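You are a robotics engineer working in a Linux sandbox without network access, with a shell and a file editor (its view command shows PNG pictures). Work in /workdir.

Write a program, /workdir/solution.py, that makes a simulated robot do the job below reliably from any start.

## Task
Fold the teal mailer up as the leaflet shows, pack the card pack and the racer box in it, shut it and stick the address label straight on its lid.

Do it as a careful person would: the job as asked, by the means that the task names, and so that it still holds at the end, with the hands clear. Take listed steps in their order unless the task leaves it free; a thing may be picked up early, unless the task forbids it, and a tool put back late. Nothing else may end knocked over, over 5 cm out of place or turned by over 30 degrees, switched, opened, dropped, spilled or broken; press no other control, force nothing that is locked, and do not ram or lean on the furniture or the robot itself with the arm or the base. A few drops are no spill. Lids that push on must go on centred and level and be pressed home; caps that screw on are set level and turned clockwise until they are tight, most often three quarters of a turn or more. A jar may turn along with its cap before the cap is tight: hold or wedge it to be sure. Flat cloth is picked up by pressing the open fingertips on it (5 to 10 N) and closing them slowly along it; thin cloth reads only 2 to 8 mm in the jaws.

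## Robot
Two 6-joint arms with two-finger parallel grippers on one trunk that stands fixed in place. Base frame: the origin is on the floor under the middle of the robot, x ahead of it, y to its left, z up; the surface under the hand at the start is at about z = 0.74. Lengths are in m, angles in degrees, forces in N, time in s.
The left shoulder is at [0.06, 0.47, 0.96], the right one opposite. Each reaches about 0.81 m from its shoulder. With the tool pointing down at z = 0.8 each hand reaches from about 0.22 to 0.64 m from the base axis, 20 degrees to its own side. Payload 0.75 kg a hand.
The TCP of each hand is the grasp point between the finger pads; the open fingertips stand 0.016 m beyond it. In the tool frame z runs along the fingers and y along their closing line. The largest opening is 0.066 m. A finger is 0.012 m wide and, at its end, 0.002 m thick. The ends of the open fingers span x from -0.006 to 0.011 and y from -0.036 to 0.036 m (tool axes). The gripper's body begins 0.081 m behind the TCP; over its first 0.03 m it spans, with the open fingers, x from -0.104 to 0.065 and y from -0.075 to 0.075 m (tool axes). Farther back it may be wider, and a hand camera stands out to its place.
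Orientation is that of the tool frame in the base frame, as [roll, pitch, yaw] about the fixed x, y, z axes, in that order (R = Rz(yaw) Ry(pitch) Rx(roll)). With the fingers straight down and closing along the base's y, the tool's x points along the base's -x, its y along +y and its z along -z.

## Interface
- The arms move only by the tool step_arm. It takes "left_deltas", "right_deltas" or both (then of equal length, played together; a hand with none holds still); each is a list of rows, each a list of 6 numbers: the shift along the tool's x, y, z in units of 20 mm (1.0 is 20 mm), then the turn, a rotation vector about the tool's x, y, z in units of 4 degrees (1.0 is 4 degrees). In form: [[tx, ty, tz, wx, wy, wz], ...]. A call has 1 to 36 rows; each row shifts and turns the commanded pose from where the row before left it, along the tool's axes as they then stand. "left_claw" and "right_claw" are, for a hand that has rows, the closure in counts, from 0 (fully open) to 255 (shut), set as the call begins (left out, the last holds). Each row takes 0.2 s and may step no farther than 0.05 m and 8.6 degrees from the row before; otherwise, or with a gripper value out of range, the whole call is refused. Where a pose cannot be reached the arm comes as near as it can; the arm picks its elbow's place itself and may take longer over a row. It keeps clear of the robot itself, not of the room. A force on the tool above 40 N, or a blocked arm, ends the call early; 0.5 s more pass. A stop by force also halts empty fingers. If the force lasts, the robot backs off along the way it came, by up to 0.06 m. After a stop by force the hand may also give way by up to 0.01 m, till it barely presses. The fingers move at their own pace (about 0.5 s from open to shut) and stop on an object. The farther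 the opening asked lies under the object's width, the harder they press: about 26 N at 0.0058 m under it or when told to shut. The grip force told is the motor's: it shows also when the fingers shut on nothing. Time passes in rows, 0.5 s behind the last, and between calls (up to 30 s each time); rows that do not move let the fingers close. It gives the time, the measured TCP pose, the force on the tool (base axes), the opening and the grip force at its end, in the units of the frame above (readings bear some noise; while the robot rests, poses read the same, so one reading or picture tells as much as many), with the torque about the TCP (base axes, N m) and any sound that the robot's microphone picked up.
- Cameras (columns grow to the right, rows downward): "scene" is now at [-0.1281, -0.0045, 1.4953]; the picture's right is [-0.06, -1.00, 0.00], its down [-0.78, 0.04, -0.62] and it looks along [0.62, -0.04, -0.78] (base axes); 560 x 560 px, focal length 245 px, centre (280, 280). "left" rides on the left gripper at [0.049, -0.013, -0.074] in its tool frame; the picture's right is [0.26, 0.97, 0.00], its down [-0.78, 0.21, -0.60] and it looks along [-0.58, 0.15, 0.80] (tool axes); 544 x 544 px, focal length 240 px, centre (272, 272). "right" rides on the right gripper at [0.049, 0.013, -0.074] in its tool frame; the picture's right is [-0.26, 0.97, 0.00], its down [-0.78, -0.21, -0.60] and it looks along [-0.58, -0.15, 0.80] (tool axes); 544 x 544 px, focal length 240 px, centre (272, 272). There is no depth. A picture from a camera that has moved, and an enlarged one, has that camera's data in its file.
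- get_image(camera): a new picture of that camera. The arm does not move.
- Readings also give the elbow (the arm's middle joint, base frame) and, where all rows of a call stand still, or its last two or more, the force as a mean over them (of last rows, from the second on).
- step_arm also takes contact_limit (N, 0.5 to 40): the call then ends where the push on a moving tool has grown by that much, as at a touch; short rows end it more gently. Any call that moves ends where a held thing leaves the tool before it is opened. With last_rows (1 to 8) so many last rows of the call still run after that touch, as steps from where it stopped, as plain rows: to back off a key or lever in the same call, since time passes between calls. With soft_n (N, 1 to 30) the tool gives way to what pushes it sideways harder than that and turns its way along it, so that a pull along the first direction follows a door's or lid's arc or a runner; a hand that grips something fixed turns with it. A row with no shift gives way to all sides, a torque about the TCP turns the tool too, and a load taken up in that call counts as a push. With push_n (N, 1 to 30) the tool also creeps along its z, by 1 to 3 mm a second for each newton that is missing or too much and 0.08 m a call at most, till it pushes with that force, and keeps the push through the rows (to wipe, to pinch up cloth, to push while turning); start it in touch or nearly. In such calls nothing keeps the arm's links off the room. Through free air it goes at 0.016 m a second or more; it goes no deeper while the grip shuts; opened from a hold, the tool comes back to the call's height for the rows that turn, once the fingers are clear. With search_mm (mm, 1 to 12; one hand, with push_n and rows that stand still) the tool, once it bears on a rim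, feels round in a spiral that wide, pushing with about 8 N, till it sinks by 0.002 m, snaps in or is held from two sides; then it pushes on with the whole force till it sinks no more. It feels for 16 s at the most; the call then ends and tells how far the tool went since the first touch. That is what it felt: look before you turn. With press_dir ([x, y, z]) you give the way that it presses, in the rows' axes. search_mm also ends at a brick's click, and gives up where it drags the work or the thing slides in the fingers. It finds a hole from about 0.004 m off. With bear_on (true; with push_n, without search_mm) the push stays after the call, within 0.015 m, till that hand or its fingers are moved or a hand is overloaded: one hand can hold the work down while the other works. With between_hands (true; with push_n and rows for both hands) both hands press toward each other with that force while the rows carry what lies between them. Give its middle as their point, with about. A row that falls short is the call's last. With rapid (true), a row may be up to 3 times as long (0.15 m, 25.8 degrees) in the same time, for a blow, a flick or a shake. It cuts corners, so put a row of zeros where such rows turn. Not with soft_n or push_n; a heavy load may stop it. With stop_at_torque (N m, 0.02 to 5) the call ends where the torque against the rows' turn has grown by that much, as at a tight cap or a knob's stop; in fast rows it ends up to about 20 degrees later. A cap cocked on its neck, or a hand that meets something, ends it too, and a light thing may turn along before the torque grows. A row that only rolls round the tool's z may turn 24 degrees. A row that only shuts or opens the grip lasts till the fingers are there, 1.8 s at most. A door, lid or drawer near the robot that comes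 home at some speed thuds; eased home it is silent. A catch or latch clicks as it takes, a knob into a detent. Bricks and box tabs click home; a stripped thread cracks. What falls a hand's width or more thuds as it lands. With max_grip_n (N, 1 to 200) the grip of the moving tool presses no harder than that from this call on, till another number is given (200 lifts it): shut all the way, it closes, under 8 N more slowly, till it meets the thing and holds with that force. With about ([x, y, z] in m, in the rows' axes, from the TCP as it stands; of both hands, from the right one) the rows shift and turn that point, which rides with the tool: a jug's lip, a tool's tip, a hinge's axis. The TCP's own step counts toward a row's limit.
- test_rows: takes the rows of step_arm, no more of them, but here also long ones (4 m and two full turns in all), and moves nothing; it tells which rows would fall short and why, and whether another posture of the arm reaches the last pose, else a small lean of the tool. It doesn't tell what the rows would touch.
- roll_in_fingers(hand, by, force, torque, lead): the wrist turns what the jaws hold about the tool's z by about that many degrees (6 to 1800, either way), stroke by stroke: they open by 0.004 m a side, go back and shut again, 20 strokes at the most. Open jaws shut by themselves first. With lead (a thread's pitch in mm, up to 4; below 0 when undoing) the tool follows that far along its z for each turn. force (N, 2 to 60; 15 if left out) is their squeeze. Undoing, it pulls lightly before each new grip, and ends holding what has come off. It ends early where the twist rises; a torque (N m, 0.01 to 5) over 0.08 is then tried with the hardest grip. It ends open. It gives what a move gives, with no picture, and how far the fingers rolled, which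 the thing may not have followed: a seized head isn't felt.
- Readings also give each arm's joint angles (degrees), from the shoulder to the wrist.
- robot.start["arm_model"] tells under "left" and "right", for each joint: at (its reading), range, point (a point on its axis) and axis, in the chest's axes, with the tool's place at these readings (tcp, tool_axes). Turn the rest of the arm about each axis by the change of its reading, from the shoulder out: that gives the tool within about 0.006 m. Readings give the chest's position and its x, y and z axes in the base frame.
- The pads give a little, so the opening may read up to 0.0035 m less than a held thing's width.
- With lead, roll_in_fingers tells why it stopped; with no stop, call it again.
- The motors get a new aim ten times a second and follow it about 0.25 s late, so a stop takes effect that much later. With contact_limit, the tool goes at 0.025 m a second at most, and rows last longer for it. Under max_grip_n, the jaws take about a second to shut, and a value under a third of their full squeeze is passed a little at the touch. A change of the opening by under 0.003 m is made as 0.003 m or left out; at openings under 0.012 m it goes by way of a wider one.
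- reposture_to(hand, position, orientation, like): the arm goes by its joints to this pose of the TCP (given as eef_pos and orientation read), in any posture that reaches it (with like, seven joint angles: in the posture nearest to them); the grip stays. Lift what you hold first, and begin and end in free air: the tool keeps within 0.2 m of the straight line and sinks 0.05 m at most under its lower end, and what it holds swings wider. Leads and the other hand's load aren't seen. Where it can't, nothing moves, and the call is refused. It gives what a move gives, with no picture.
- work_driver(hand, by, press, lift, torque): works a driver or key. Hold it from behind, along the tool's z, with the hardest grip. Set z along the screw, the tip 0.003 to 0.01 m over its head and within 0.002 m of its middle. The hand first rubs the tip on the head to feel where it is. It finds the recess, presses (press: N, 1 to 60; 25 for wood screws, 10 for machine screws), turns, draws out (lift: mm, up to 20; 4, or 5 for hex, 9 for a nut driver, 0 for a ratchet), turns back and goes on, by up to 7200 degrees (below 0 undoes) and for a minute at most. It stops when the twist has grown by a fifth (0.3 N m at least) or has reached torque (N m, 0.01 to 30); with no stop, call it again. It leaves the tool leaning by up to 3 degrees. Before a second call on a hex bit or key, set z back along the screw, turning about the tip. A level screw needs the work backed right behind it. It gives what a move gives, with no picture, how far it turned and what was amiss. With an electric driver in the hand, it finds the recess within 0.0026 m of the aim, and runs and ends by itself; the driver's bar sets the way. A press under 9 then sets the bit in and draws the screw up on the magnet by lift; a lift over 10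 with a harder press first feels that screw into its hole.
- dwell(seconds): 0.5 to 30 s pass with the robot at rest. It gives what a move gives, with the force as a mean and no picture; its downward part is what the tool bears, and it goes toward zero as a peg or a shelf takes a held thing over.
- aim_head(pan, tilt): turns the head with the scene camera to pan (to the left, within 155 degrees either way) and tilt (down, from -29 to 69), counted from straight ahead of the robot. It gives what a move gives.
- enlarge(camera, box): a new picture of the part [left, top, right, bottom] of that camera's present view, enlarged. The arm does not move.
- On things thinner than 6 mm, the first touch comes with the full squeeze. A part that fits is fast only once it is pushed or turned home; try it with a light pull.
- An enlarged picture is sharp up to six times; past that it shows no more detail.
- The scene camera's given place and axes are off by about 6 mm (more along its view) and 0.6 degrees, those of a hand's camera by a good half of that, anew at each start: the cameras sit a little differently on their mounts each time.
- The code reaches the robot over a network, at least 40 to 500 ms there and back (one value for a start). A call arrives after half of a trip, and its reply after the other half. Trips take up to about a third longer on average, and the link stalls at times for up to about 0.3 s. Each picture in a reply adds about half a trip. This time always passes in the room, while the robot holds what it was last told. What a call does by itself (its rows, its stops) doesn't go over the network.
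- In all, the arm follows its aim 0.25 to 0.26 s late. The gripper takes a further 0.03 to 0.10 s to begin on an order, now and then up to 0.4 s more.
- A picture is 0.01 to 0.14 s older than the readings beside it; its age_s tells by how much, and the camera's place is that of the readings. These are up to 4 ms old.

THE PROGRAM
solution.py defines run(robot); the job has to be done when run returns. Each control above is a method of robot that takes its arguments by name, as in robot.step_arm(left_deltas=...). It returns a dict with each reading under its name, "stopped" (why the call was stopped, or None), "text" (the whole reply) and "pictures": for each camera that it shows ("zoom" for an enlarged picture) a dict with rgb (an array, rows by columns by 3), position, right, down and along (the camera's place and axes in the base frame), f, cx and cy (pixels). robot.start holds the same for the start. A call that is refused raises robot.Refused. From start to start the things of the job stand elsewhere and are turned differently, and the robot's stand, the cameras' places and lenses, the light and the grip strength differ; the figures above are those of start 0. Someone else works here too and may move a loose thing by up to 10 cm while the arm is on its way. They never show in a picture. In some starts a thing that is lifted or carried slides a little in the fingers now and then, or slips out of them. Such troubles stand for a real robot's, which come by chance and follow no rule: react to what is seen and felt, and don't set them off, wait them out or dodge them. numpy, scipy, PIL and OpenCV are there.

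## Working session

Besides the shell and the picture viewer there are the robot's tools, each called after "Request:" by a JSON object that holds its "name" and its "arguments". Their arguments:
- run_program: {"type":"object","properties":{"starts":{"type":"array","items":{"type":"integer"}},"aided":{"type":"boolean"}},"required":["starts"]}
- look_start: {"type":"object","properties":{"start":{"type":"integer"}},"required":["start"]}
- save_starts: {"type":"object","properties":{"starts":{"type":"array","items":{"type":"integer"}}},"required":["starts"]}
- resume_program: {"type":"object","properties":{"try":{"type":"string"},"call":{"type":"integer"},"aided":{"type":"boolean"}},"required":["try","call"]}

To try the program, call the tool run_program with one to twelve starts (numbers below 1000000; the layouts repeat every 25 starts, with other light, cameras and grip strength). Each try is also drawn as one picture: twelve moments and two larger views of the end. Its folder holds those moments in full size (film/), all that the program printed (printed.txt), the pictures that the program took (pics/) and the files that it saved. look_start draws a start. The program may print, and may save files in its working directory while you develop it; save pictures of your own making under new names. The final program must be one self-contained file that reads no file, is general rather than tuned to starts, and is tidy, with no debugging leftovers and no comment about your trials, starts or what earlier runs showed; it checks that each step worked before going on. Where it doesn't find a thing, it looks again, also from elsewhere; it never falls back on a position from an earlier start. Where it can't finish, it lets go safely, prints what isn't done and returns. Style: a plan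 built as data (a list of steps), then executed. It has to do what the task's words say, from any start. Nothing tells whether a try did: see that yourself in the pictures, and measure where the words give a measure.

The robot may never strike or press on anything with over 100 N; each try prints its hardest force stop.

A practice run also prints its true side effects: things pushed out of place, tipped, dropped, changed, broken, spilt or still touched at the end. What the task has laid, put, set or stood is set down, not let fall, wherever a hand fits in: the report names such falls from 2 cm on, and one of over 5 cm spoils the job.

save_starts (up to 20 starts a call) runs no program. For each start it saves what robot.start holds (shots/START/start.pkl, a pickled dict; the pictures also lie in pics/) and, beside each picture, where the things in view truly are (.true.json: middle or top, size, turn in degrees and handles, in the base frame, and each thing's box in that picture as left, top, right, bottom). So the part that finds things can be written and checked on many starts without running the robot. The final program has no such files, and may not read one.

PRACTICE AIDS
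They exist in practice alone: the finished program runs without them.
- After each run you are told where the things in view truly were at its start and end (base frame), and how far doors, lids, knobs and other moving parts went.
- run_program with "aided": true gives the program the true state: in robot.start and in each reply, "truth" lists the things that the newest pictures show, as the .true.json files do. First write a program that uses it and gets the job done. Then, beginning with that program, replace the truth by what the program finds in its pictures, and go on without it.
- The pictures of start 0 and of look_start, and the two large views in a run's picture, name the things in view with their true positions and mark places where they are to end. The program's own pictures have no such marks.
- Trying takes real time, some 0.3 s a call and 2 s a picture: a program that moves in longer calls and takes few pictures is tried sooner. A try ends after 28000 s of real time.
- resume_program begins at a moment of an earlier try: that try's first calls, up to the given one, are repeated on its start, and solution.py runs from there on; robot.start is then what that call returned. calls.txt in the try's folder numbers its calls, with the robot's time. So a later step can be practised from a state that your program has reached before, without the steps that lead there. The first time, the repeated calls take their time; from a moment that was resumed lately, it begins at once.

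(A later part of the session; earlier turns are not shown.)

```bash
cd /workdir/src; cat s1_core.py
```

```text
"""Fold the teal mailer, pack it, shut it and label it.

Lengths are in mm and angles in degrees unless a name says otherwise. The mailer's own frame has its
origin under the middle of its floor, X towards the lid, Y to the left and Z up.
"""
import cv2
import numpy as np
from scipy.ndimage import map_coordinates
from scipy.optimize import least_squares
from scipy.spatial.transform import Rotation

TABLE = 740.0
HANDS = ('left', 'right')
SIDE = {'left': 1, 'right': -1}
OTHER = {'left': 'right', 'right': 'left'}
EX, EY, EZ = np.eye(3)
inv = np.linalg.inv
norm = np.linalg.norm


class Setback(Exception):
    """A step went wrong in a way that another attempt may mend."""


# ---------------------------------------------------------------- geometry

def vec(*values):
    return np.array(values, float)


def sin(degrees):
    return np.sin(np.radians(degrees))


def cos(degrees):
    return np.cos(np.radians(degrees))


def wrap(degrees, period=360):
    return (degrees + period / 2) % period - period / 2


def unit(v):
    return np.asarray(v, float) / norm(v)


def spin(rotvec):
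    """Rotation matrix of a rotation vector in radians."""
    return cv2.Rodrigues(np.asarray(rotvec, float))[0]


def rotvec_of(rotation):
    return Rotation.from_matrix(rotation[:3, :3]).as_rotvec()


def turn(axis, degrees):
    return spin(unit(axis) * np.radians(degrees))


def pose(rotation=np.eye(3), place=(0, 0, 0)):
    result = np.eye(4)
    result[:3, :3], result[:3, 3] = rotation, place
    return result


def shift(x=0.0, y=0.0, z=0.0):
    return pose(place=(x, y, z))


def nudge(six):
    """Pose of a shift in mm followed by a rotation vector in degrees."""
    return pose(spin(np.radians(six[3:])), six[:3])


def about(point, axis, degrees):
    rotation = turn(axis, degrees)
    return pose(rotation, point - rotation @ point)


def on_table(x, y, yaw, z=0.0):
    return pose(turn(EZ, yaw), (x, y, TABLE + z))


def yaw_of(frame):
    return np.degrees(np.arctan2(frame[1, 0], frame[0, 0]))


def carry(frame, points):
    return np.asarray(points, float) @ frame[:3, :3].T + frame[:3, 3]


def gap(a, b):
    """Distance and angle between two poses."""
    return norm(a[:3, 3] - b[:3, 3]), np.degrees(norm(rotvec_of(a[:3, :3].T @ b[:3, :3])))


def between(a, b, share):
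    rotation = a[:3, :3] @ spin(share * rotvec_of(a[:3, :3].T @ b[:3, :3]))
    return pose(rotation, a[:3, 3] + share * (b[:3, 3] - a[:3, 3]))


def pieces(a, b, stride, twist):
    distance, angle = gap(a, b)
    return max(1, int(np.ceil(max(distance / stride, angle / twist) - 1e-6)))


def attitude(lean_x, lean_y, camera):
    """Tool axes of a hand that leans towards X and Y by these angles, its camera on the side of this bearing."""
    z = -unit([np.tan(np.radians(lean_x)), np.tan(np.radians(lean_y)), 1])
    y = unit(np.cross(z, [cos(camera), sin(camera), 0]))
    return np.column_stack([np.cross(y, z), y, z])


# ---------------------------------------------------------------- arms

TIP = shift(3.7, 0, 16)            # the point between the ends of the fingers, in the tool frame
OPEN = 66.0


class Arm:
    """One arm: its kinematics, the errors found in them, and the lag that friction gives its joints."""

    JOINTS = [0, 1, 3, 4, 5, 6]
    STIFFNESS = vec(110, 190, 170, 30, 60, 15) * 1000
    SAG = vec(0, 2.35, 1.3, 6, 3, 0)              # degrees for each metre that the hand's weight hangs out
    PLAY = vec(0.17, 0.01, -0.03, 0.15, 0.17, 0.19)
    EASY = np.radians([45, 15, 80, 0, 70, 0])

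    def __init__(self, name, start):
        model = {key: np.array(value, float) for key, value in start['arm_model'][name].items()
                 if key in ('at', 'range', 'point', 'axis', 'tcp', 'tool_axes')}
        chest = vec(*start['chest position'])
        self.name = name
        self.zero = np.radians(model['at'][self.JOINTS])
        self.limits = np.radians(model['range'][self.JOINTS])
        self.points = (model['point'][self.JOINTS] + chest) * 1000
        self.axes = np.array([unit(axis) for axis in model['axis'][self.JOINTS]])
        self.tool = pose(Rotation.from_matrix(model['tool_axes'].T).as_matrix(), (model['tcp'] + chest) * 1000)
        self.base, self.offsets = np.eye(4), np.zeros(6)
        self.extra_sag, self.extra_play = np.zeros(6), np.zeros(6)
        self.read(start)
        self.mount = inv(self.told) @ Picture(start['pictures'][name]).camera
        self.restart()

    def chain(self, q):
        """Tool pose and Jacobian at these joint angles."""
        frame, axes, points = np.eye(4), [], []
        for axis, point, angle in zip(self.axes, self.points, q - self.zero):
            axes.append(frame[:3, :3] @ axis)
            points.append(carry(frame, point))
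            rotation = spin(axis * angle)
            frame = frame @ pose(rotation, point - rotation @ point)
        frame = frame @ self.tool
        return frame, np.vstack([np.cross(axes, frame[:3, 3] - np.array(points)).T, np.transpose(axes)])

    def solve(self, target, q):
        """Joint angles near q that give this tool pose, and what they miss it by."""
        weights = vec(1, 1, 1, 200, 200, 200)
        for _ in range(60):
            frame, jacobian = self.chain(q)
            error = np.r_[target[:3, 3] - frame[:3, 3], rotvec_of(target @ inv(frame))] * weights
            if norm(error) < 0.01:
                break
            jacobian = jacobian * weights[:, None]
            step = jacobian.T @ np.linalg.solve(jacobian @ jacobian.T + 10 * np.eye(6), error)
            q = q + step / max(1, np.abs(step).max() / 0.3)
        return q, norm(error)

    def true_tool(self, q):
        return self.base @ self.chain(q + self.offsets)[0]

    @property
    def tip(self):
        return self.true_tool(self.q) @ TIP

    @property
    def flipped(self):
        return self.q[4] < 0

    def joints_for(self, tip, near=None, flipped=False):
        """Motor angles that bring the fingertips to this pose: near the given ones, or with the wrist bent this way."""
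        q, miss = self.solve(inv(self.base) @ tip @ inv(TIP), self.EASY if near is None else near + self.offsets)
        if near is None:
            q = wrap(q, 2 * np.pi)
            if (q[4] < 0) != flipped:
                q = self.solve(inv(self.base) @ tip @ inv(TIP),
                               wrap(q * vec(1, 1, 1, 1, -1, 1) + vec(0, 0, 0, np.pi, 0, np.pi), 2 * np.pi))[0]
        q = q - self.offsets
        if miss > 1 or np.minimum(q - self.limits[:, 0], self.limits[:, 1] - q).min() < np.radians(1):
            raise Setback(f'the {self.name} hand cannot reach {tip[:3, 3].round()}')
        return q

    def reaches(self, *path, flipped=False):
        q = None
        try:
            for tip in path:
                q = self.joints_for(tip, q, flipped)
        except Setback:
            return False
        return True

    def read(self, reply):
        reading = {key[len(self.name) + 1:]: value for key, value in reply.items() if key.startswith(self.name + '_')}
        rotation = Rotation.from_euler('xyz', reading['orientation'], degrees=True).as_matrix()
        self.told = pose(rotation, vec(*reading['eef_pos']) * 1000)
        self.q = self.solve(self.told, np.radians(reading['joint angles'])[self.JOINTS])[0]
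        self.force = vec(*reading.get('mean force', reading['force']))
        self.width = reading['width'] * 1000

    def restart(self, command=None):
        """Take the present place as the goal, as the robot does after a stop."""
        self.command = self.told if command is None else command
        self.aim = self.solve(self.command, self.q)[0]
        self.goal, self.synced = self.tip, command is not None

    def lag(self, q):
        """By how much the joints hang under their aims, and by how much more friction holds them back."""
        frame, jacobian = self.chain(q)
        lever = (jacobian[2] - 120 * np.cross(jacobian[3:].T, frame[:3, 2])[:, 2]) / 1000
        return (np.radians(self.SAG * lever) + self.extra_sag,
                np.radians(self.PLAY + 1.6 * np.abs(lever)) + self.extra_play)

    def aims_along(self, path, force):
        """Motor aims that lead the fingertips along the path in spite of friction, pushing with this force."""
        sag, play = self.lag(self.q)
        drag = np.clip((self.aim - self.q - sag) / play, -1, 1)
        q, aims, self.run = self.q, [], np.zeros(6)
        for tip in path:
            step = self.joints_for(tip, q) - q
            q = q + step
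            self.run = np.where(step * self.run < 0, step, self.run + step)
            drag = np.clip(drag + step / np.radians(0.04), -1, 1)
            sag, play = self.lag(q)
            push = force(tip) if callable(force) else force
            aims.append(q + sag + play * drag + self.chain(q)[1][:3].T @ push / self.STIFFNESS)
        return aims

    def learn_lag(self):
        """After a move through free air, note by how much each joint has stayed behind its aim."""
        sag, play = self.lag(self.q)
        way = np.sign(self.run) * (np.abs(self.run) > np.radians(0.08))
        surprise = np.clip(self.aim - self.q - sag - play * way, -0.01, 0.01) * np.abs(way)
        self.extra_sag += 0.4 * surprise
        self.extra_play = np.clip(self.extra_play + 0.06 * surprise * way, -0.001, 0.004)


class Rig:
    """Both arms and the cameras, moved by true fingertip poses."""

    def __init__(self, robot):
        self.robot = robot
        self.arm = {hand: Arm(hand, robot.start) for hand in HANDS}
        self.heard = ''

    def call(self, control, **arguments):
        try:
            reply = getattr(self.robot, control)(**arguments)
        except self.robot.Refused as refusal:
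            raise Setback(f'{control} was refused: {refusal}')
        if 'left_eef_pos' in reply:
            for arm in self.arm.values():
                arm.read(reply)
        self.heard += ' '.join(line for line in reply['text'].splitlines() if 'click' in line)
        return reply

    @staticmethod
    def in_step(starts, goals, stride, twist):
        """Cut the hands' ways through their goals into equally many short pieces."""
        ways = {hand: [starts[hand]] for hand in goals}
        for i in range(max(map(len, goals.values()))):
            ends = {hand: (ways[hand][-1], goals[hand][min(i, len(goals[hand]) - 1)]) for hand in goals}
            count = max(pieces(*pair, stride, twist) for pair in ends.values())
            for hand, pair in ends.items():
                ways[hand] += [between(*pair, (k + 1) / count) for k in range(count)]
        return ways

    def move(self, goals, stride=25.0, width=None, force=None, free=False, rest=1, **options):
        """Lead the fingertips straight through their goals, a stride in each fifth of a second.

        goals, width and force are given by hand; free says that the move ends in free air.
        """
        goals = {hand: goal if isinstance(goal, list) else [goal] for hand, goal in goals.items()}
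        ways = self.in_step({hand: self.arm[hand].goal for hand in goals}, goals, stride, 6.5)
        aims = {hand: self.arm[hand].aims_along(way[1:], (force or {}).get(hand, np.zeros(3)))
                for hand, way in ways.items()}
        commands = self.in_step({hand: self.arm[hand].command for hand in goals},
                                {hand: [self.arm[hand].chain(q)[0] for q in aims[hand]] for hand in goals}, 49, 8.4)
        self.play({hand: way + way[-1:] * rest for hand, way in commands.items()}, width or {}, options)
        for hand in goals:
            arm = self.arm[hand]
            arm.command, arm.aim, arm.goal = commands[hand][-1], aims[hand][-1], ways[hand][-1]
            if free and arm.synced:
                arm.learn_lag()

    def play(self, commands, width, options):
        rows = {}
        for hand, way in commands.items():
            steps = [inv(a) @ b for a, b in zip(way, way[1:])]
            rows[hand] = [np.r_[step[:3, 3] / 20, np.degrees(rotvec_of(step)) / 4].tolist() for step in steps]
        claws = {f'{hand}_claw': int(round(255 * (1 - opening / OPEN))) for hand, opening in width.items()}
        for first in range(0, max(map(len, rows.values())), 36):
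            deltas = {f'{hand}_deltas': rows[hand][first:first + 36] for hand in rows}
            reply = self.call('step_arm', **deltas, **claws, **options)
            trouble = reply['stopped'] or next((key for key in reply if 'out of reach' in key), None)
            if trouble:
                for hand in rows:
                    self.arm[hand].restart()
                raise Setback(f'a move was stopped: {trouble}')

    def grip(self, hand, width, rest=4, **options):
        self.play({hand: [self.arm[hand].command] * (rest + 1)}, {hand: width}, options)

    def settle(self, *hands, within=0.7):
        for _ in range(3):
            late = {hand: self.arm[hand].goal for hand in hands
                    if gap(self.arm[hand].tip, self.arm[hand].goal)[0] > within}
            if not late:
                break
            self.move(late, free=True)

    def travel(self, goals, width=None):
        """Take the hands through free air to these poses, turning them the way that their joints allow."""
        ends = {hand: (self.arm[hand].q, self.arm[hand].joints_for(goal, flipped=self.arm[hand].flipped))
                for hand, goal in goals.items()}
        count = max(int(np.degrees(np.abs(b - a).max()) / 6) + 1 for a, b in ends.values())
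        ways = {}
        for hand, (a, b) in ends.items():
            arm, ways[hand] = self.arm[hand], []
            for share in np.linspace(0, 1, count + 1)[1:]:
                place = between(arm.goal, goals[hand], share)[:3, 3]
                ways[hand].append(pose((arm.true_tool(a + share * (b - a)) @ TIP)[:3, :3], place))
        self.move(ways, stride=35, width=width, free=True)

    def anchor(self, hand, tip, flipped=False):
        """Go to a pose in free air by its absolute place, after which the robot's aim is known exactly."""
        arm = self.arm[hand]
        q = arm.joints_for(tip, flipped=flipped)
        tool = arm.chain(q)[0]
        self.call('reposture_to', hand=hand, position=(tool[:3, 3] / 1000).tolist(),
                  orientation=Rotation.from_matrix(tool[:3, :3]).as_euler('xyz', degrees=True).tolist(),
                  like=np.insert(np.degrees(q), 2, 0).tolist())
        arm.restart(tool)

    def picture(self, camera):
        picture = Picture(self.call('get_image', camera=camera)['pictures'][camera])
        if camera in HANDS:
            arm = self.arm[camera]
            picture.q, picture.camera = arm.q, arm.true_tool(arm.q) @ arm.mount
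        return picture


class Picture:
    """A picture with the pose and lens of its camera."""

    def __init__(self, data):
        self.rgb = np.asarray(data['rgb'], np.float32)
        self.focal, self.centre = data['f'], vec(data['cx'], data['cy'])
        axes = np.column_stack([data['right'], data['down'], data['along']])
        self.camera = pose(Rotation.from_matrix(axes).as_matrix(), vec(*data['position']) * 1000)
        red, green, blue = cv2.GaussianBlur(self.rgb, (0, 0), 0.6).transpose(2, 0, 1)
        self.light = green
        self.teal = (np.minimum(green, 1.3 * blue) + np.minimum(blue, 1.3 * green)) / 2 - red
        self.tint = (np.minimum(green, blue) - red) / (np.maximum(green, blue) + 15)

    def pixels(self, points, camera=None):
        local = carry(inv(self.camera if camera is None else camera), points)
        return local[..., :2] / np.maximum(local[..., 2:], 1.0) * self.focal + self.centre

    def rays(self, pixels):
        flat = (np.asarray(pixels) - self.centre) / self.focal
        return np.concatenate([flat, np.ones_like(flat[..., :1])], -1) @ self.camera[:3, :3].T

    @staticmethod
    def sample(layer, pixels, outside=np.nan):
        return map_coordinates(layer, [pixels[..., 1] - 0.5, pixels[..., 0] - 0.5], order=1, cval=outside)
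```

```bash
cd /workdir/src; cat s2_model.py
```

```text
# ---------------------------------------------------------------- the mailer and how it is seen

CARD = 3.0


class Panel:
    """A convex piece of card, hinged to its parent along the side from its last corner to its first."""

    def __init__(self, parent, corners, creases=()):
        self.parent = parent
        self.corners = np.array(corners, float)
        sides = np.roll(self.corners, -1, 0) - self.corners
        normals = np.column_stack([sides[:, 1], -sides[:, 0]]) / norm(sides, axis=1)[:, None]
        self.normals = normals * np.sign(normals[0] @ (self.corners[0] - self.corners.mean(0)))
        self.bounds = (self.normals * self.corners).sum(1)
        self.hinge = np.r_[self.corners[0], CARD / 2]
        self.axis = np.cross(EZ, np.r_[self.normals[-1], 0])
        marks = [(*(self.corners[i] + side * share), *self.normals[i], i not in creases and i != len(sides) - 1)
                 for i, side in enumerate(sides) if norm(side) > 8
                 for share in np.linspace(0, 1, int(norm(side) / 5) + 3)[1:-1]]
        self.marks = np.array(marks)            # points on the outline: place, outward normal, whether it is cut


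def mailer_panels():
    def whole(half):
        return half + [(x, -y) for x, y in reversed(half)]

    panels = {
        'floor': Panel(None, whole([(-56.5, 93.2), (56.5, 93.2)]), (0, 1, 2)),
        'front wall': Panel('floor', whole([(-56.5, 90), (-121.4, 90)]), (0, 2)),
        'back wall': Panel('floor', whole([(56.5, 90), (121.4, 90)]), (0, 1, 2)),
        'lid': Panel('back wall', whole([(121.4, 82), (231.4, 82)]), (0, 1, 2)),
        'tuck flap': Panel('lid', whole([(231.4, 77.4), (273, 77.4), (281.3, 74.3), (287.1, 68.6), (291.3, 57)])),
    }
    ear = [(60, 90), (60.4, 138.3), (63, 142.5), (103.8, 142.5), (117.8, 116.3), (119.6, 90)]
    wing = [(125.8, 82), (127.1, 93), (132.2, 104), (140.1, 114), (153.1, 125.8), (171, 138.2), (206.1, 138.2),
            (225.5, 82)]
    for hand, side in SIDE.items():
        for name, parent, corners, creases in (
                ('front ear', 'front wall', [(-x, y) for x, y in ear], ()),
                ('back ear', 'back wall', ear, ()),
                ('outer wall', 'floor', [(-57.9, 93.2), (-57.9, 158.2), (57.9, 158.2), (57.9, 93.2)], (1,)),
                ('wall top', f'{hand} outer wall', [(-54, 158.2), (-54, 165), (54, 165), (54, 158.2)], (1,)),
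                ('inner wall', f'{hand} wall top', [(-54, 165), (-50.9, 228.7), (50.9, 228.7), (54, 165)], ()),
                ('wing', 'lid', wing, ())):
            panels[f'{hand} {name}'] = Panel(parent, [(x, y * side) for x, y in corners], creases)
    return panels


PANELS = mailer_panels()


class Mailer:
    """Where the mailer lies and how far each of its creases is folded."""

    def __init__(self, x, y, yaw, angles=None):
        self.place = vec(x, y, yaw)
        self.angles = dict.fromkeys(PANELS, 0.0) | (angles or {})

    @property
    def frame(self):
        return on_table(*self.place)

    def changed(self, move=(0, 0, 0), angles=None):
        return Mailer(*(self.place + move), self.angles | (angles or {}))

    def frames(self):
        frames = {None: self.frame}
        for name, panel in PANELS.items():
            frames[name] = frames[panel.parent] @ about(panel.hinge, panel.axis, self.angles[name])
        return np.array([frames[name] for name in PANELS])

    def spot(self, panel, point):
        """Where a point, given as it lies on the flat blank, has gone with its panel."""
        return carry(self.frames()[list(PANELS).index(panel)], point)

    def footprint(self):
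        """Corners of each panel in the world."""
        return [carry(frame, np.c_[panel.corners, np.zeros(len(panel.corners))])
                for frame, panel in zip(self.frames(), PANELS.values())]

    def depth(self, eye, rays):
        """How many ray lengths from the eye each ray meets card."""
        nearest = np.full(len(rays), np.inf)
        for frame, panel in zip(self.frames(), PANELS.values()):
            origin, way = carry(inv(frame), eye), rays @ frame[:3, :3]
            for level in (0.0, CARD):
                reach = (level - origin[2]) / np.where(np.abs(way[:, 2]) < 1e-9, 1e-9, way[:, 2])
                spots = origin[:2] + way[:, :2] * reach[:, None]
                inside = (spots @ panel.normals.T < panel.bounds + 0.5).all(1) & (reach > 0)
                nearest = np.where(inside, np.minimum(nearest, reach), nearest)
        return nearest


class Outline:
    """The points of a mailer's outline that a picture should show as an edge of its teal faces."""

    def __init__(self, mailer, picture, only=None):
        self.picture = picture
        eye, frames, rows = picture.camera[:3, 3], mailer.frames(), []
        for i, (name, panel) in enumerate(PANELS.items()):
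            local = carry(inv(frames[i]), eye)
            if (only is None or name in only) and abs(local[2]) > 0.12 * norm(local - panel.hinge):
                level = CARD * (local[2] > 0)
                rows += [(i, x, y, level, nx, ny, 0, cut) for x, y, nx, ny, cut in panel.marks]
        rows = np.array(rows).reshape(-1, 8)
        self.panel, self.local = rows[:, 0].astype(int), rows[:, 1:4]
        points = self.points(frames)
        outward = np.einsum('nij,nj->ni', frames[self.panel, :3, :3], rows[:, 4:7])
        along = np.einsum('nij,nj->ni', frames[self.panel, :3, :3], np.cross(EZ, rows[:, 4:7]))
        pixels = picture.pixels(points)
        tangent = picture.pixels(points + along) - pixels
        normal = np.column_stack([tangent[:, 1], -tangent[:, 0]]) / (norm(tangent, axis=1)[:, None] + 1e-9)
        normal *= np.sign((normal * (picture.pixels(points + outward) - pixels)).sum(1))[:, None]
        distance = carry(inv(picture.camera), points)[:, 2]
        unhidden = mailer.depth(eye, points - eye) > 1 - 4 / np.maximum(distance, 5)
        beyond = mailer.depth(eye, picture.rays(pixels + normal * (2 + 2.5 * picture.focal / np.maximum(distance, 20))[:, None]))
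        edge_on_view = (rows[:, 7] > 0) & (((eye - points) * outward).sum(1) > 0.35 * norm(eye - points, axis=1))
        keep = (distance > 25) & unhidden & (np.isinf(beyond) | edge_on_view)
        keep &= ((pixels > 6) & (pixels < vec(*picture.teal.shape[::-1]) - 6)).all(1)
        self.panel, self.local, self.normal, self.expected = self.panel[keep], self.local[keep], normal[keep], pixels[keep]

    def points(self, frames):
        return np.einsum('nij,nj->ni', frames[self.panel, :3, :3], self.local) + frames[self.panel, :3, 3]

    def search(self, reach):
        """Look across the outline, this many pixels either way, for the place where the teal ends."""
        steps = np.arange(-reach - 3, reach + 3.1, 0.5)
        line = self.expected[:, None] + self.normal[:, None] * steps[:, None]
        teal, tint, light = (Picture.sample(layer, line) for layer in
                             (self.picture.teal, self.picture.tint, self.picture.light))
        with np.errstate(invalid='ignore'):
            drop = teal[:, 4:-8] - teal[:, 8:-4]
            real = (tint[:, 1:-11] > 0.2) & (drop > 0.3 * teal[:, 1:-11]) & (light[:, 11:-1] > 0.45 * light[:, 1:-11])
        score = np.where(real, drop, 0) * (1 - 0.4 * np.abs(steps[6:-6]) / reach)
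        best, each = score.argmax(1), np.arange(len(score))
        window = np.stack([teal[each, best + k] for k in range(2, 11)], 1)
        share = np.clip((window - window[:, -1:]) / (window[:, :1] - window[:, -1:] + 1e-6), 0, 1)
        offset = steps[best + 2] + (share.sum(1) - 0.5) * 0.5
        self.found = (score[each, best] > 7) & np.isfinite(offset)
        self.seen = self.expected + self.normal * np.nan_to_num(offset)[:, None]
        return self

    def misfit(self, frames, camera=None):
        pixels = self.picture.pixels(self.points(frames), camera)
        return ((pixels - self.seen) * self.normal).sum(1)[self.found]


def robust_fit(residuals, count, scale, prior=None, rounds=3):
    """A few reweighted Gauss-Newton rounds from zero. Returns the values and their information matrix."""
    x = np.zeros(count)
    pull = np.diag(1 / np.asarray(prior if prior is not None else [1e3] * count, float) ** 2)
    base = residuals(x)
    jacobian = np.column_stack([(residuals(step * 0.01) - base) / 0.01 for step in np.eye(count)])
    for _ in range(rounds):
        now = residuals(x)
        weighted = jacobian.T / (scale ** 2 + now ** 2)
        information = weighted @ jacobian
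        x = x - np.linalg.solve(information + pull, weighted @ now + pull @ x)
    return x, information


def find_flat(picture):
    """Search the whole table top in a picture for the flat blank."""
    cell, size = 4.0, 161
    x, y = np.meshgrid(np.arange(-150, 900, cell), np.arange(-700, 700, cell), indexing='ij')
    tint = Picture.sample(picture.tint, picture.pixels(np.stack([x, y, np.full_like(x, TABLE + CARD)], -1)))
    light = Picture.sample(picture.light, picture.pixels(np.stack([x, y, np.full_like(x, TABLE + CARD)], -1)))
    evidence = (np.nan_to_num(tint) > 0.25) * 1.0 - ((np.nan_to_num(tint) < 0.12) & (np.nan_to_num(light) > 90))
    best = (-np.inf, None)
    for yaw in range(-180, 180, 3):
        shape = np.zeros((size, size), np.uint8)
        for corners in Mailer(0, 0, yaw).footprint():
            cv2.fillConvexPoly(shape, np.round(corners[:, 1::-1] / cell + size // 2).astype(np.int32), 1)
        score = cv2.matchTemplate(evidence.astype(np.float32), shape.astype(np.float32), cv2.TM_CCORR) / shape.sum()
        i, j = np.unravel_index(score.argmax(), score.shape)
        if score[i, j] > best[0]:
            best = (score[i, j], Mailer(x[i + size // 2, 0], y[0, j + size // 2], yaw))
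    if best[0] < 0.4:
        raise Setback('the flat mailer is not in view')
    return best[1]


def fit_camera(mailer, picture, reaches=(30, 20, 12, 6, 4, 3)):
    """Move the picture's camera to where the known mailer says it was. Returns the information on that pose."""
    frames = mailer.frames()
    for reach in reaches:
        outline = Outline(mailer, picture).search(reach)
        if outline.found.sum() < 40:
            return None
        x, information = robust_fit(lambda x: outline.misfit(frames, picture.camera @ nudge(x)), 6,
                                    max(0.4, reach / 5), [20, 20, 20, 5, 5, 5])
        picture.camera = picture.camera @ nudge(x)
    close = np.abs(outline.misfit(frames)) < 0.8
    return information if close.sum() > 60 and close.mean() > 0.75 else None
```

```bash
cd /workdir/src; cat s3_cal.py; cat d0_dev.py; cat mk.py dry.py lg.sh mont.py xr.py x6.py x7.py
```

```text
# ---------------------------------------------------------------- calibration on the flat blank

FINGER_CORNERS = np.array([(x, y, 16.0) for y in (33.2, -33.2) for x in (8.9, -1.5)])
SURVEY = [(0, 10, 180), (-15, 30, 130), (10, 35, 90), (20, 15, 40), (-25, 10, 20), (-30, 30, 100), (0, 40, 170),
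          (15, 20, 220), (-20, 5, 260), (-30, 15, 190), (0, 5, 110)]


def finger_corners(pictures, mount):
    """Pixels of the corners of the open fingertips, which stay dark while the background changes."""
    brightest = np.max([picture.rgb.max(2) for picture in pictures], 0)
    found = []
    for ends in FINGER_CORNERS.reshape(2, 2, 3):
        a, b, root = pictures[0].pixels([*ends, ends.mean(0) * (1, 1.1, -0.25)], mount)
        left, top = ((a + b) / 2 - 60).astype(int)
        window = cv2.resize(brightest[top:top + 120, left:left + 120], None, fx=4, fy=4, interpolation=cv2.INTER_CUBIC)
        dark = (window < np.percentile(window, (8, 70)).mean()).astype(np.uint8)
        contour = max(cv2.findContours(dark, cv2.RETR_EXTERNAL, cv2.CHAIN_APPROX_NONE)[0], key=cv2.contourArea)
        rim = (contour[:, 0] + 0.5) / 4 + (left, top)
        along = unit(b - a)
        ahead = vec(along[1], -along[0]) * np.sign(vec(along[1], -along[0]) @ (a - root))
        first, second = rim[np.argmax(rim @ (ahead - 0.6 * along))], rim[np.argmax(rim @ (ahead + 0.3 * along))]
        across, back = ((rim - (first + second) / 2) @ np.column_stack([along, -ahead])).T
        lines = []
        for chosen in ((np.abs(across) < 0.3 * norm(b - a)) & (back < 4),
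                       (np.abs(norm(rim - first, axis=1) - 17) < 11) & (back > 3) & (across < 0),
                       (np.abs(norm(rim - second, axis=1) - 17) < 11) & (back > 3) & (across > 0)):
            if chosen.sum() < 10:
                return None
            middle = rim[chosen].mean(0)
            normal = np.linalg.svd(rim[chosen] - middle, full_matrices=False)[2][1]
            lines.append(np.r_[normal, -normal @ middle])
        found += [crossing[:2] / crossing[2] for crossing in np.cross(lines[0], lines[1:])]
    return np.array(found)


def survey_poses(arm, blank):
    """Fingertip poses from which the hand's camera sees the blank at many attitudes."""
    side, middle = SIDE[arm.name], carry(blank.frame, (40, 0, 0))
    for lean_x, lean_y, camera in SURVEY:
        axes = attitude(lean_x, side * lean_y, side * camera)
        gaze = axes @ arm.mount[:3, 2]
        place = middle - 90 * gaze * (1, 1, 0) + (0, 0, 100)
        for back in range(0, 200, 20):
            tip = pose(axes, (np.clip(place[0] - back, 290, 450), place[1] + side * back, place[2]))
            if arm.reaches(shift(20, -side * 20) @ tip) and arm.reaches(tip):
                yield tip
                break


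def fit_arm(arm, views, nominal, corners):
    """Find the arm's base, joint offsets and camera mount from pictures whose true camera poses are known."""
    spread = np.r_[[15, 15, 5, 0.5, 0.5, 2], [2.5] * 6, [4, 4, 4, 0.4, 0.4, 0.4]]
    pivot = shift(320, 0, TABLE)

    def apply(x):
        arm.base, arm.offsets, arm.mount = pivot @ nudge(x[:6]) @ inv(pivot), np.radians(x[6:12]), nominal @ nudge(x[12:])

    def residuals(x):
        apply(x)
        parts = []
        for picture, information in views:
            error = inv(picture.camera) @ arm.true_tool(picture.q) @ arm.mount
            doubt = inv(information + np.eye(6) * 1e-3) + np.diag(vec(0.35, 0.35, 0.35, 0.08, 0.08, 0.08) ** 2)
            parts.append(np.linalg.cholesky(inv(doubt)).T @ np.r_[error[:3, 3], np.degrees(rotvec_of(error))])
        if corners is not None:
            parts.append((views[0][0].pixels(FINGER_CORNERS, arm.mount) - corners).ravel() / 0.6)
        return np.concatenate(parts + [x / spread])

    result = least_squares(residuals, np.zeros(18), x_scale=spread, loss='soft_l1', f_scale=2, max_nfev=15)
    return np.sqrt((residuals(result.x)[:6 * len(views)].reshape(-1, 6) ** 2).mean(1))


def calibrate_arm(rig, hand, blank):
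    arm, pictures, views = rig.arm[hand], [], []
    nominal = arm.mount
    for tip in list(survey_poses(arm, blank)):
        rig.travel({hand: tip})
        picture = rig.picture(hand)
        pictures.append(picture)
        information = fit_camera(blank, picture, (30, 20, 12, 6, 4, 3) if len(views) > 1 else (45, 35, 25, 18, 12, 6, 4, 3))
        note('view', hand, len(pictures), information is not None)  # dev
        if information is not None:
            views.append((picture, information))
            if len(views) < 4:
                fit_arm(arm, views, nominal, None)
                arm.goal = arm.tip
    if len(views) < 6:
        raise Setback(f'the {hand} camera has seen too little of the mailer')
    corners = finger_corners(pictures, nominal)
    misfits = fit_arm(arm, views, nominal, corners)
    note(hand, misfits.round(1), np.degrees(arm.offsets).round(2), (inv(nominal) @ arm.mount)[:3, 3].round(1), (pictures[0].pixels(FINGER_CORNERS, arm.mount) - corners).round(1).ravel())  # dev
    arm.goal = arm.tip
    if np.median(misfits) > 2.5:
        raise Setback('the mailer did not lie still')


# ---- dev layer
import pickle, os, time
np.set_printoptions(precision=2, suppress=True, linewidth=220)
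LOG = open('log.txt', 'w') if not os.environ.get('OFFLINE') else None
def note(*a): print(*a, file=LOG, flush=True)
class Spy:
    def __init__(s, robot, n=0):
        s._r = robot; s.start = robot.start; s.Refused = robot.Refused; s.n = n; s.truth = {}; s.now = {}; s.eat(robot.start); s.last = robot.start
    def eat(s, r):
        if r.get('truth'):
            s.now = {x['name'].replace('teal mailer ', '').replace('lid wing', 'wing'): x for x in r['truth']}; s.truth.update(s.now)
    def __getattr__(s, k):
        f = getattr(s._r, k)
        def g(**a):
            s.n += 1; r = f(**a); s.eat(r); s.last = r if 'clock' in r and 'left_eef_pos' in r else s.last
            if r.get('stopped'): note('STOP', s.n, r['stopped'][:150])
            for kk, v in r.items():
                if not ('times; it has' in kk or kk.startswith(('left_', 'right_', 'chest', 'head', 'left joints', 'right joints', 'stopped')) or kk in ('text', 'clock', 'truth', 'pictures', 'arm_model', 'stops so far', 'taken')): note('NOTE', s.n, kk, ':', v)
            return r
        return g
    def angles(s):
        return ' '.join(f"{''.join(w[0] for w in k.split())}={x['now']:.0f}" for k, x in s.now.items() if 'now' in x and abs(x['now']) > 1.5)
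    def mailer(s):
        m = s.truth['teal mailer']
        return Mailer(m['centre'][0] * 1000, m['centre'][1] * 1000, m['yaw'] + 90, {k: x['now'] for k, x in s.truth.items() if k in PANELS and 'now' in x})
def snap(rig, name, X=None, size=420, cam='scene'):
    if cam == 'scene':
        if not hasattr(rig, 'scene0'): rig.scene0 = rig.picture('scene')
        p = rig.scene0; c = p.pixels(X); h = size / 2 * p.focal / carry(inv(p.camera), X)[2]; c = np.clip(c, h, 560 - h)
        d = rig.call('enlarge', camera='scene', box=[int(v) for v in (c[0] - h, c[1] - h, c[0] + h, c[1] + h)])['pictures']['zoom']
    else: d = rig.call('get_image', camera=cam)['pictures'][cam]
    cv2.imwrite(name + '.png', d['rgb'][:, :, ::-1])
def save(job, name):
    r = job.rig.robot; job.rig.robot = None; s0 = job.rig.__dict__.pop('scene0', None)
    def plain(o):
        if isinstance(o, (Arm, Rig, Mailer, Job)): return ('@', type(o).__name__, plain(o.__dict__))
        if isinstance(o, dict): return {k: plain(v) for k, v in o.items()}
        return o
    pickle.dump((plain(job), r.n, r.truth), open(f'ck_{name}.pkl', 'wb')); job.rig.robot = r
    if s0: job.rig.scene0 = s0
    note('== checkpoint', name, 'call', r.n, 't', r.last.get('clock'))
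def restore(blob, robot):
    def full(o):
        if isinstance(o, tuple) and len(o) == 3 and isinstance(o[0], str) and o[0] == '@':
            x = object.__new__(globals()[o[1]]); x.__dict__.update(full(o[2])); return x
        if isinstance(o, dict): return {k: full(v) for k, v in o.items()}
        return o
    j, n, truth = pickle.loads(blob); job = full(j)
    if robot is not None:
        job.rig.robot = Spy(robot, n); job.rig.robot.truth = truth | job.rig.robot.truth
    return job
def guarded(f):
    def run(robot):
        try: f(restore(CK, robot) if CK else Job(Spy(robot)))
        except Exception:
            import traceback; note("\n".join(l[:170] for l in traceback.format_exc().splitlines() if "^^" not in l and "~~" not in l)[-600:])
    return run
def rel(job,h,panel,outward):
    R=job.rig.robot; a=job.rig.arm[h]; m=R.mailer(); t=a.tip; t=t@shift(0,np.sign(t[:3,1]@outward)*a.width/2,0)
    return f"{R.angles()} at {(m.place).round()} tip {carry(inv(m.frames()[list(PANELS).index(panel)]),t[:3,3]).round(1)} F {a.force.round()} w {a.width:.1f}"
SAID=[0]; SNAP=[True]
def _say(job,h='right',panel='floor',outward=EZ):
    n=f's{SAID[0]:02d}'; SAID[0]+=1
    if SNAP[0]: snap(job.rig,n,carry(job.mailer.frame,(0,0,60)))
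    note(n,rel(job,h,panel,outward))
Job.say=_say
LOOKS=[0]
def _look(job,*a,**k):
    rig=job.rig; R=rig.robot; seen={}; data={}
    if not hasattr(rig,'scene0'): rig.scene0=rig.picture('scene')
    p=rig.scene0
    def zoom(X,size):
        c=p.pixels(X); h=size/2*p.focal/carry(inv(p.camera),X)[2]
        d=rig.call('enlarge',camera='scene',box=[int(v) for v in (c[0]-h,c[1]-h,c[0]+h,c[1]+h)])['pictures']['zoom']; seen.update(R.now); return d
    data['scene']=zoom(carry(job.mailer.frame,(20,0,60)),520)
    for h in HANDS:
        data[h]=rig.call('get_image',camera=h)['pictures'][h]; seen.update(R.now); a=rig.arm[h]; data[h]['camera']=a.true_tool(a.q)@a.mount
    for n in PANELS:
        if n!='floor' and n not in seen and (abs(R.mailer().angles[n])>3 or 'wall' in n and 'left' not in n and 'right' not in n):
            zoom(R.mailer().spot(n,np.r_[PANELS[n].corners.mean(0),0]),110)
    before=job.mailer; job.mailer=R.mailer()
    pickle.dump(dict(pics=data,place=job.mailer.place,angles=job.mailer.angles,seen=list(seen),truth=R.truth,tips={h:(a.tip,a.width) for h,a in rig.arm.items()}),open(f'look{LOOKS[0]:02d}.pkl','wb')); LOOKS[0]+=1
    note('look',job.mailer.place.round(),' '.join(f"{''.join(w[0] for w in k.split())}={v:.0f}{'' if k in seen else '?'}" for k,v in job.mailer.angles.items() if abs(v)>1.5), rig.heard); rig.heard=''
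Job.look=_look
#!/usr/bin/env python3
# mk.py exp.py [run ckname]  -> solution.py
import sys,glob,base64,pickle,py_compile,os
os.chdir('/workdir/src')
s=''.join(open(f).read() for f in sorted(glob.glob('s[0-9]*.py')))+open('d0_dev.py').read()
if len(sys.argv)>2:
    d=sorted(glob.glob(f'/workdir/runs/{sys.argv[2]}*'))[0]; b=open(f'{d}/ck_{sys.argv[3]}.pkl','rb').read()
    s+=f"import base64\nCK=base64.b64decode({base64.b64encode(b)!r})\nCKNAME={sys.argv[3]!r}\n"; print('resume',os.path.basename(d),'call',pickle.loads(b)[1])
else: s+="CK=None\n"
open('/workdir/solution.py','w').write(s+open(sys.argv[1]).read()); py_compile.compile('/workdir/solution.py',doraise=True); print('built')
from lib import *
import sys
exec(open(sys.argv[1]).read())
j=dry(eval(sys.argv[2]),6); j.rig.skip=sys.argv[3].split(',') if len(sys.argv)>3 else ()
def expect(a,ck=None,place=None): j.mailer=Mailer(*(j.mailer.place if place is None else place),j.mailer.angles|a); print('--',ck)
steps(j,expect)
#!/bin/bash
d=$(ls -dt /workdir/runs/*/ | head -1); cat $d/log.txt
import sys,cv2,numpy as np,glob,os
# mont.py run cols size names...
run=sorted(glob.glob('/workdir/runs/*'),key=os.path.getmtime)[-1] if sys.argv[1]=='-' else glob.glob(f'/workdir/runs/{sys.argv[1]}_*')[0]
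cols,size=int(sys.argv[2]),int(sys.argv[3])
fs=[f for n in sys.argv[4:] for f in sorted(glob.glob(f'{run}/{n}.png')+glob.glob(f'{run}/{n}.jpg'))]
ims=[]
for f in fs:
    im=cv2.imread(f); im=cv2.resize(im,(size,size),interpolation=cv2.INTER_AREA if size<im.shape[0] else cv2.INTER_CUBIC)
    cv2.putText(im,os.path.basename(f)[:-4],(3,14),0,0.5,(0,255,255),1); ims.append(im)
while len(ims)%cols: ims.append(np.zeros_like(ims[0]))
cv2.imwrite('/workdir/v/a.png',np.vstack([np.hstack(ims[i:i+cols]) for i in range(0,len(ims),cols)])); print(run,len(fs))
@guarded
def run(job):
    def expect(a,ck=None,place=None):
        job.look()
        if ck: save(job,ck)
    steps(job,expect)
def steps(job,expect):
    job.drag(Mailer(*WORKPLACE)); expect({},'d3',WORKPLACE); job.say()
    raise_handle(job,'front'); expect({'left front ear':55},'h2')
    crease_wall(job,'front',155,15); expect({'front wall':88,'left front ear':0},'f2'); job.say()
def steps(job,expect):
    job.park(*HANDS); expect({},'p')
    fold_ears(job,'left',{'front':140,'back':140}); expect({'left front ear':88,'left back ear':88},'e1')
    fold_ears(job,'right',{'front':140,'back':140}); expect({'right front ear':88,'right back ear':88},'e2')
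    raise_side(job,'left'); expect({'left outer wall':40},'r1')
    assert job.mailer.angles['left outer wall']>20
    roll_side(job,'left'); expect({'left outer wall':90,'left wall top':90,'left inner wall':90},'s1'); job.say()
```

```bash
cd /workdir/src; cat lib.py; cat xb.py; ls ../runs | tail -10; ls ../runs/049*; ls ../dev ../shots
```

```text
import os,glob; os.environ['OFFLINE']='1'
for f in sorted(glob.glob('/workdir/src/s[0-9]*.py'))+['/workdir/src/d0_dev.py']: exec(compile(open(f).read(),f,'exec'))
def start(s): return pickle.load(open(f'/workdir/shots/{s}/start.pkl','rb'))
import json
def things(s,cam='scene'): return {x['name']:x for x in json.load(open(f'/workdir/shots/{s}/pics/000_{cam}.true.json'))['things']}
def true_mailer(s):
    t=things(s)['teal mailer']; return Mailer(t['centre'][0]*1000,t['centre'][1]*1000,t['yaw']+90)
from scipy.optimize import nnls
def box(x,y,z): return np.array([[a,b,c] for a in x for b in y for c in z],float)
def mailer_parts(m): return {n:carry(f,[[x,y,z] for x,y in p.corners for z in (0,3)]) for f,(n,p) in zip(m.frames(),PANELS.items())}
def hand_parts(G,w,h):
    f=np.vstack([box((-a,a),(i,o),(z,)) for z,a,i,o in ((0,5.5,0,2.5),(-57,24,4,25),(-70,28,5,26),(-97,21,7,26))])+[0,w/2,0]; s=-13 if h=='left' else 13
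    P={'f+':f,'f-':f*[1,-1,1],'rail':box((-22,22),(-75,75),(-97,-122)),'cube':box((22,62),(s-13,s+13),(-88,-112)),'d405':box((-115,-40),(-22,22),(-113,-160)),
       'motor':box((-40,15),(-20,20),(-122,-155)),'wrist':box((-28,28),(-28,28),(-155,-235))}
    return {k:carry(G,v) for k,v in P.items()}
def cdist(a,b):
    ca,cb=a.mean(0),b.mean(0); lo=norm(ca-cb)-norm(a-ca,axis=1).max()-norm(b-cb,axis=1).max()
    if lo>50: return lo
    Mx=np.zeros((5,len(a)+len(b))); Mx[:3]=np.vstack([a-ca,ca-b]).T/1000; Mx[3,:len(a)]=30; Mx[4,len(a):]=30
    return nnls(Mx,[0,0,0,30,30],maxiter=2000)[1]*1000
PLATFORM=box((-300,175),(-700,700),(780,835))
ARM={h:Arm(h,start(13)) for h in HANDS}
def short(n): return ''.join(x[0] for x in n.split()) if ' ' in n else n
def gaps(m,hands,extra={},thr=12,ik=True):
    Pm=mailer_parts(m); H={h:hand_parts(G,w,h) for h,(G,w) in hands.items()}; out={}
    for h,(G,w) in hands.items():
        if ik:
            a=ARM[h]
            try:
                q=a.joints_for(G); mg=np.degrees(np.minimum(q-a.limits[:,0],a.limits[:,1]-q))
                if mg.min()<6: out[f'{h[0]} IK{mg.argmin()}']=mg.min()
                fr=np.eye(4); pt=[]
                for ax,p,an in zip(a.axes,a.points,q-a.zero):
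                    pt.append(carry(fr,p)); fr=fr@about(p,ax,np.degrees(an))
                H[h]['arm']=np.vstack([box(*[(-25,25)]*3)+pt[4],box(*[(-30,30)]*3)+pt[2]])
            except Setback: out[h[0]+' IK']=-1
        for k,v in H[h].items():
            if k[0]!='f': out[f'{h[0]}.{k}-table']=v[:,2].min()-740
            for n,p in {**Pm,'platform':PLATFORM,**extra}.items(): out[f"{h[0]}.{k}-{short(n)}"]=cdist(v,p)
    if len(H)==2:
        for k,v in H['left'].items():
            for n,p in H['right'].items(): out[f'l.{k}-r.{n}']=cdist(v,p)
    return {k:round(v) for k,v in out.items() if v<thr or 'IK' in k}
def draw(m,hands,name='/workdir/v/b.png',extra={},size=420,span=520):
    """three orthographic views"""
    from scipy.spatial import ConvexHull
    parts=[(v,(160,150,20)) for v in mailer_parts(m).values()]+[(v,(0,120,230)) for v in extra.values()]
    for h,(G,w) in hands.items(): parts+=[(v,(60,60,200) if h=='left' else (60,60,60)) for v in hand_parts(G,w,h).values()]
    ims=[]; c=carry(m.frame,(20,0,0))
    for A_ in (np.array([[0,-1,0],[-1,0,0]]),np.array([[0,-1,0],[0,0,-1]]),np.array([[1,0,0],[0,0,-1]])):
        im=np.full((size,size,3),255,np.uint8); o=c+(0,0,span*.35*(A_[1,2]!=0))
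        for v,col in parts:
            p=((v-o)@A_.T*size/span+size/2); cv2.polylines(im,[cv2.convexHull((p*16).astype(np.int32))],True,col,1,cv2.LINE_AA,4)
        ims.append(im)
    im=np.hstack(ims)
    if name: cv2.imwrite(name,im)
    return im
def optimise(f,x0,sig,n=600,seed=0):
    """maximise f by a small evolution strategy"""
    rg=np.random.default_rng(seed); x=np.array(x0,float); sig=np.array(sig,float); best=(f(x),x.copy()); s=sig.copy()
    for g in range(n//20):
        X=x+s*rg.standard_normal((20,len(x))); v=np.array([f(a) for a in X]); i=np.argsort(-v)[:5]
        if v[i[0]]>best[0]: best=(v[i[0]],X[i[0]].copy())
        s=0.7*s+0.3*np.sqrt(((X[i]-x)**2).mean(0)); x=X[i].mean(0)
    return best
class DryRig(Rig):
    """kinematic stand-in that reports reach and clearance"""
    def __init__(s,job,thr=6):
        s.job=job; s.arm={h:Arm(h,start(13)) for h in HANDS}; s.thr=thr; s.heard=''; s.n=0; s.extra={}; s.skip=(); s.frames=[]; s.robot=None
        for h in HANDS: s.anchor(h,park_pose(h))
    def anchor(s,h,tip,flipped=False):
        a=s.arm[h]; a.q=a.joints_for(tip,flipped=flipped); a.goal=tip; a.synced=True
    def settle(s,*a,**k): pass
    def grip(s,h,w,**k): s.arm[h].width=w
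    def move(s,goals,stride=25.0,width=None,force=None,free=False,rest=1,**o):
        goals={h:g if isinstance(g,list) else [g] for h,g in goals.items()}
        ways=s.in_step({h:s.arm[h].goal for h in goals},goals,20,8); out={}
        for h,w in (width or {}).items(): s.arm[h].width=w
        for i in range(1,len(next(iter(ways.values())))):
            for h in ways:
                a=s.arm[h]; q=a.joints_for(ways[h][i],a.q); j=np.degrees(np.abs(q-a.q).max()); a.q=q; a.goal=ways[h][i]
                mg=np.degrees(np.minimum(q-a.limits[:,0],a.limits[:,1]-q))
                if mg.min()<8: out[f'{h[0]}.IK{mg.argmin()}']=min(out.get(f'{h[0]}.IK{mg.argmin()}',99),round(mg.min()))
                if j>25: out[f'{h[0]}.jump']=round(j)
            for k,v in gaps(s.job.mailer,{h:(a.goal,a.width) for h,a in s.arm.items()},s.extra,30,False).items():
                two='-r.' in k
                if (v<s.thr or two and v<25) and not any(k[2]=='f' and k.endswith('-'+x) for x in s.skip): out[k]=min(out.get(k,99),v)
        s.n+=1; s.frames.append((s.job.mailer,{h:(a.goal,a.width) for h,a in s.arm.items()}))
        if out: print(s.n,' '.join(f'{k}={v}' for k,v in out.items()))
def dry(m,thr=6):
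    j=object.__new__(Job); j.mailer=m; j.rig=DryRig(j,thr); j.look=lambda *a,**k:None; j.say=lambda *a,**k:None; return j
def worst(m,hands,skip=(),extra={}):
    g=gaps(m,hands,extra,thr=60)
    g={k:(-50 if v<0 else v*2) if 'IK' in k else v-20*('-r.' in k) for k,v in g.items() if not any(k[2]=='f' and k.endswith('-'+x) for x in skip)}
    k=min(g,key=g.get) if g else None
    return (g[k],k) if g else (60,None)
DryRig.call=lambda *a,**k:None
def judge(states,skip=(),extra={},show=False):
    """worst clearance over successive states, with joint continuity"""
    q={}; out=[]
    for m,H in states:
        g=gaps(m,H,extra,thr=60,ik=False)
        g={k:v-15*('-r.' in k) for k,v in g.items() if not any(k[2]=='f' and k.endswith('-'+x) for x in skip)}
        for h,(G,w) in H.items():
            a=ARM[h]
            try:
                q[h]=a.joints_for(G,q.get(h)); mg=np.degrees(np.minimum(q[h]-a.limits[:,0],a.limits[:,1]-q[h])); g[f'{h[0]}.IK{mg.argmin()}']=round(mg.min()); g[h[0]+'.sing']=round(abs(np.degrees(q[h][4])))
                a.joints_for(shift(12,-12*SIDE[h],0)@G,q[h])
            except Setback: g[h[0]+'.IK']=-40
        k=min(g,key=g.get); out.append((g[k],k))
    if show: print(out)
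    v=np.array([v for v,k in out]); return v.min()+0.02*np.minimum(v,25).sum()
def best(f,x0s,sig,skip,n=240,cost=lambda x:0,extra={}):
    for x0 in x0s:
        b=optimise(lambda x:judge(f(x),skip,extra)-cost(x),x0,sig,n); print(np.round(b[1]),end=' '); judge(f(b[1]),skip,extra,True)
def rel(job,h,panel,outward):
    R=job.rig.robot; a=job.rig.arm[h]; m=R.mailer(); t=a.tip; t=t@shift(0,np.sign(t[:3,1]@outward)*a.width/2,0)
    return f"{R.angles()} at {(m.place).round()} tip {carry(inv(m.frames()[list(PANELS).index(panel)]),t[:3,3]).round(1)} F {a.force.round()} w {a.width:.1f}"
def tween(keys,n=4):
    keys=np.array(keys,float); return [a+(b-a)*s for a,b in zip(keys,keys[1:]) for s in np.linspace(0,1,n+1)[1:]]
def wall(job,name,h,hold,top=100):
    rig=job.rig; R=rig.robot; m=job.mailer; F=m.frame; s=SIDE[h]; e=1 if name=='back' else -1; W=name+' wall'; E=f'{h} {name} ear'; o=OTHER[h]
    def K(th,al,x,y,z,psi,rise,w): return on_panel(m.changed(angles={W:th,E:al}),E,(e*x,s*y,z),s*(90-e*(90-psi)),rise,s*e,w)
    i=[0]
    def say():
        n=f'{name[0]}{i[0]:02d}'; i[0]+=1; note(n,rel(job,h,E,-m.changed(angles=R.mailer().angles).frames()[list(PANELS).index(E)][:3,2]+s*EY*0.2)); snap(rig,n,carry(F,(40*e,0,50)))
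    def go(keys,**k): rig.move({h:[K(*x) for x in tween(keys)]},width={h:keys[-1][-1] if keys[-1][-1]>3 else 0},**k); say()
    hold=grounded(F@hold,3); a=K(0,0,92,147,0,90,84,66); inw=-s*F[:3,1]
    L=lambda al,y,z,t=6: K(0,al,92,y,z,90,90-t-al,66)
    rig.travel({o:raised(hold,40),h:raised(a,40)},{o:0,h:66}); job.press(o,hold,10)
    rig.move({h:raised(a,6)},free=True); rig.settle(h); rig.move({h:raised(a,-0.5)},stride=4)
    for top_ in (22,40):
        rig.move({h:L(0,142.5,-0.5)},stride=4,force={h:5*inw},rest=2)
        rig.move({h:[L(al,142.5,0) for al in np.linspace(0,top_,4)[1:]]},stride=6,force={h:5*inw},rest=1); say()
        rig.move({h:[L(top_*.8,149,0),raised(a,3),raised(a,-0.5)]},stride=8); say()
    rig.move({h:[L(0,138,1),L(20,136,-12)]},stride=10); say()
    rig.move({h:[L(al,y,z,t) for al,y,z,t in ((40,136,-8,10),(55,134,-4,15),(70,134,-1,20),(90,134,-1,22),(112,134,-1,18))]},stride=12,rest=2); say()
    rig.move({h:[K(0,90,92,138,-1,90,-22,66),K(0,67,92,160,-8,90,0,66)]},stride=18); say()
    m=R.mailer().changed(angles={W:0,E:0})
    go([(0,67,92,160,-8,90,0,66),(0,67,110,152,-15,65,0,34)],free=True)
    go([(0,67,110,152,-15,65,0,34),(0,67,98,108,-15,60,0,34)],stride=15,free=True)
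    go([(0,67,98,108,0,60,0,3),(0,67,98,108,0,60,0,3)],rest=3)
    go([(0,67,98,108,0,60,0,3),(20,55,98,108,0,59,0,3),(45,30,98,108,0,57,0,3)],stride=10)
    go([(45,30,98,108,0,57,0,3),(75,0,98,108,0,55,0,3)],stride=10)
    rig.move({o:[raised(hold,8),drawn_back(raised(hold,8),90)]}); job.park(o); say()
    go([(75,0,98,108,0,55,0,3),(top,0,98,108,0,55,0,3)],stride=10); save(job,name+'100')
    ax=rig.arm[h].goal[:3,:3]
    P=lambda th,x,y,w: finger(ax,m.changed(angles={W:th}).spot(W,(e*x,s*y,0)),e*F[:3,0],w)
    rig.move({h:[P(top+8,100,96,20),P(top+16,104,88,20)]+[P(th,105,85,20) for th in (125,135,145)]},width={h:20},stride=12,rest=3); say()
    rig.move({h:[P(th,105,85,20) for th in (130,115,100,85)]},stride=10); say()
    rig.move({h:drawn_back(rig.arm[h].goal,100)}); job.park(h); say()
    job.mailer=R.mailer(); save(job,name)
040_start13
041_start13
042_start13
043_start13
044_start13
045_start13
046_start13
047_start13
048_start13
049_start13
calls.txt
ck_e1.pkl
ck_e2.pkl
ck_p.pkl
ck_r1.pkl
film
film.png
log.txt
look00.pkl
look01.pkl
look02.pkl
look03.pkl
pics
printed.txt
s00.png
s01.png
s02.png
s03.png
s04.png
s05.png
s06.png
s07.png
s08.png
s09.png
s10.png
s11.png
s12.png
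s13.png
solution.py
../dev:
base.py
c1.py
c2.py
c3.py
c4.py
c5.py
ctl.py
e1.py
e10.py
e11.py
e12.py
e13.py
e2.py
e3.py
e4.py
e5.py
e6.py
e7.py
e8.py
e9.py
fing.py
g1.py
geo.py
k1.py
k2.py
k3.py
k4.py
lay.py
lg.sh
mk.sh
mont.py
obs.pkl
obs2.pkl
obs3.pkl
off.py
rect.py
t1.py
t2.py
t3.py
vis0.py

../shots:
0
1
10
11
12
13
14
15
16
17
18
19
2
20
21
22
23
24
3
4
5
6
7
8
9
```

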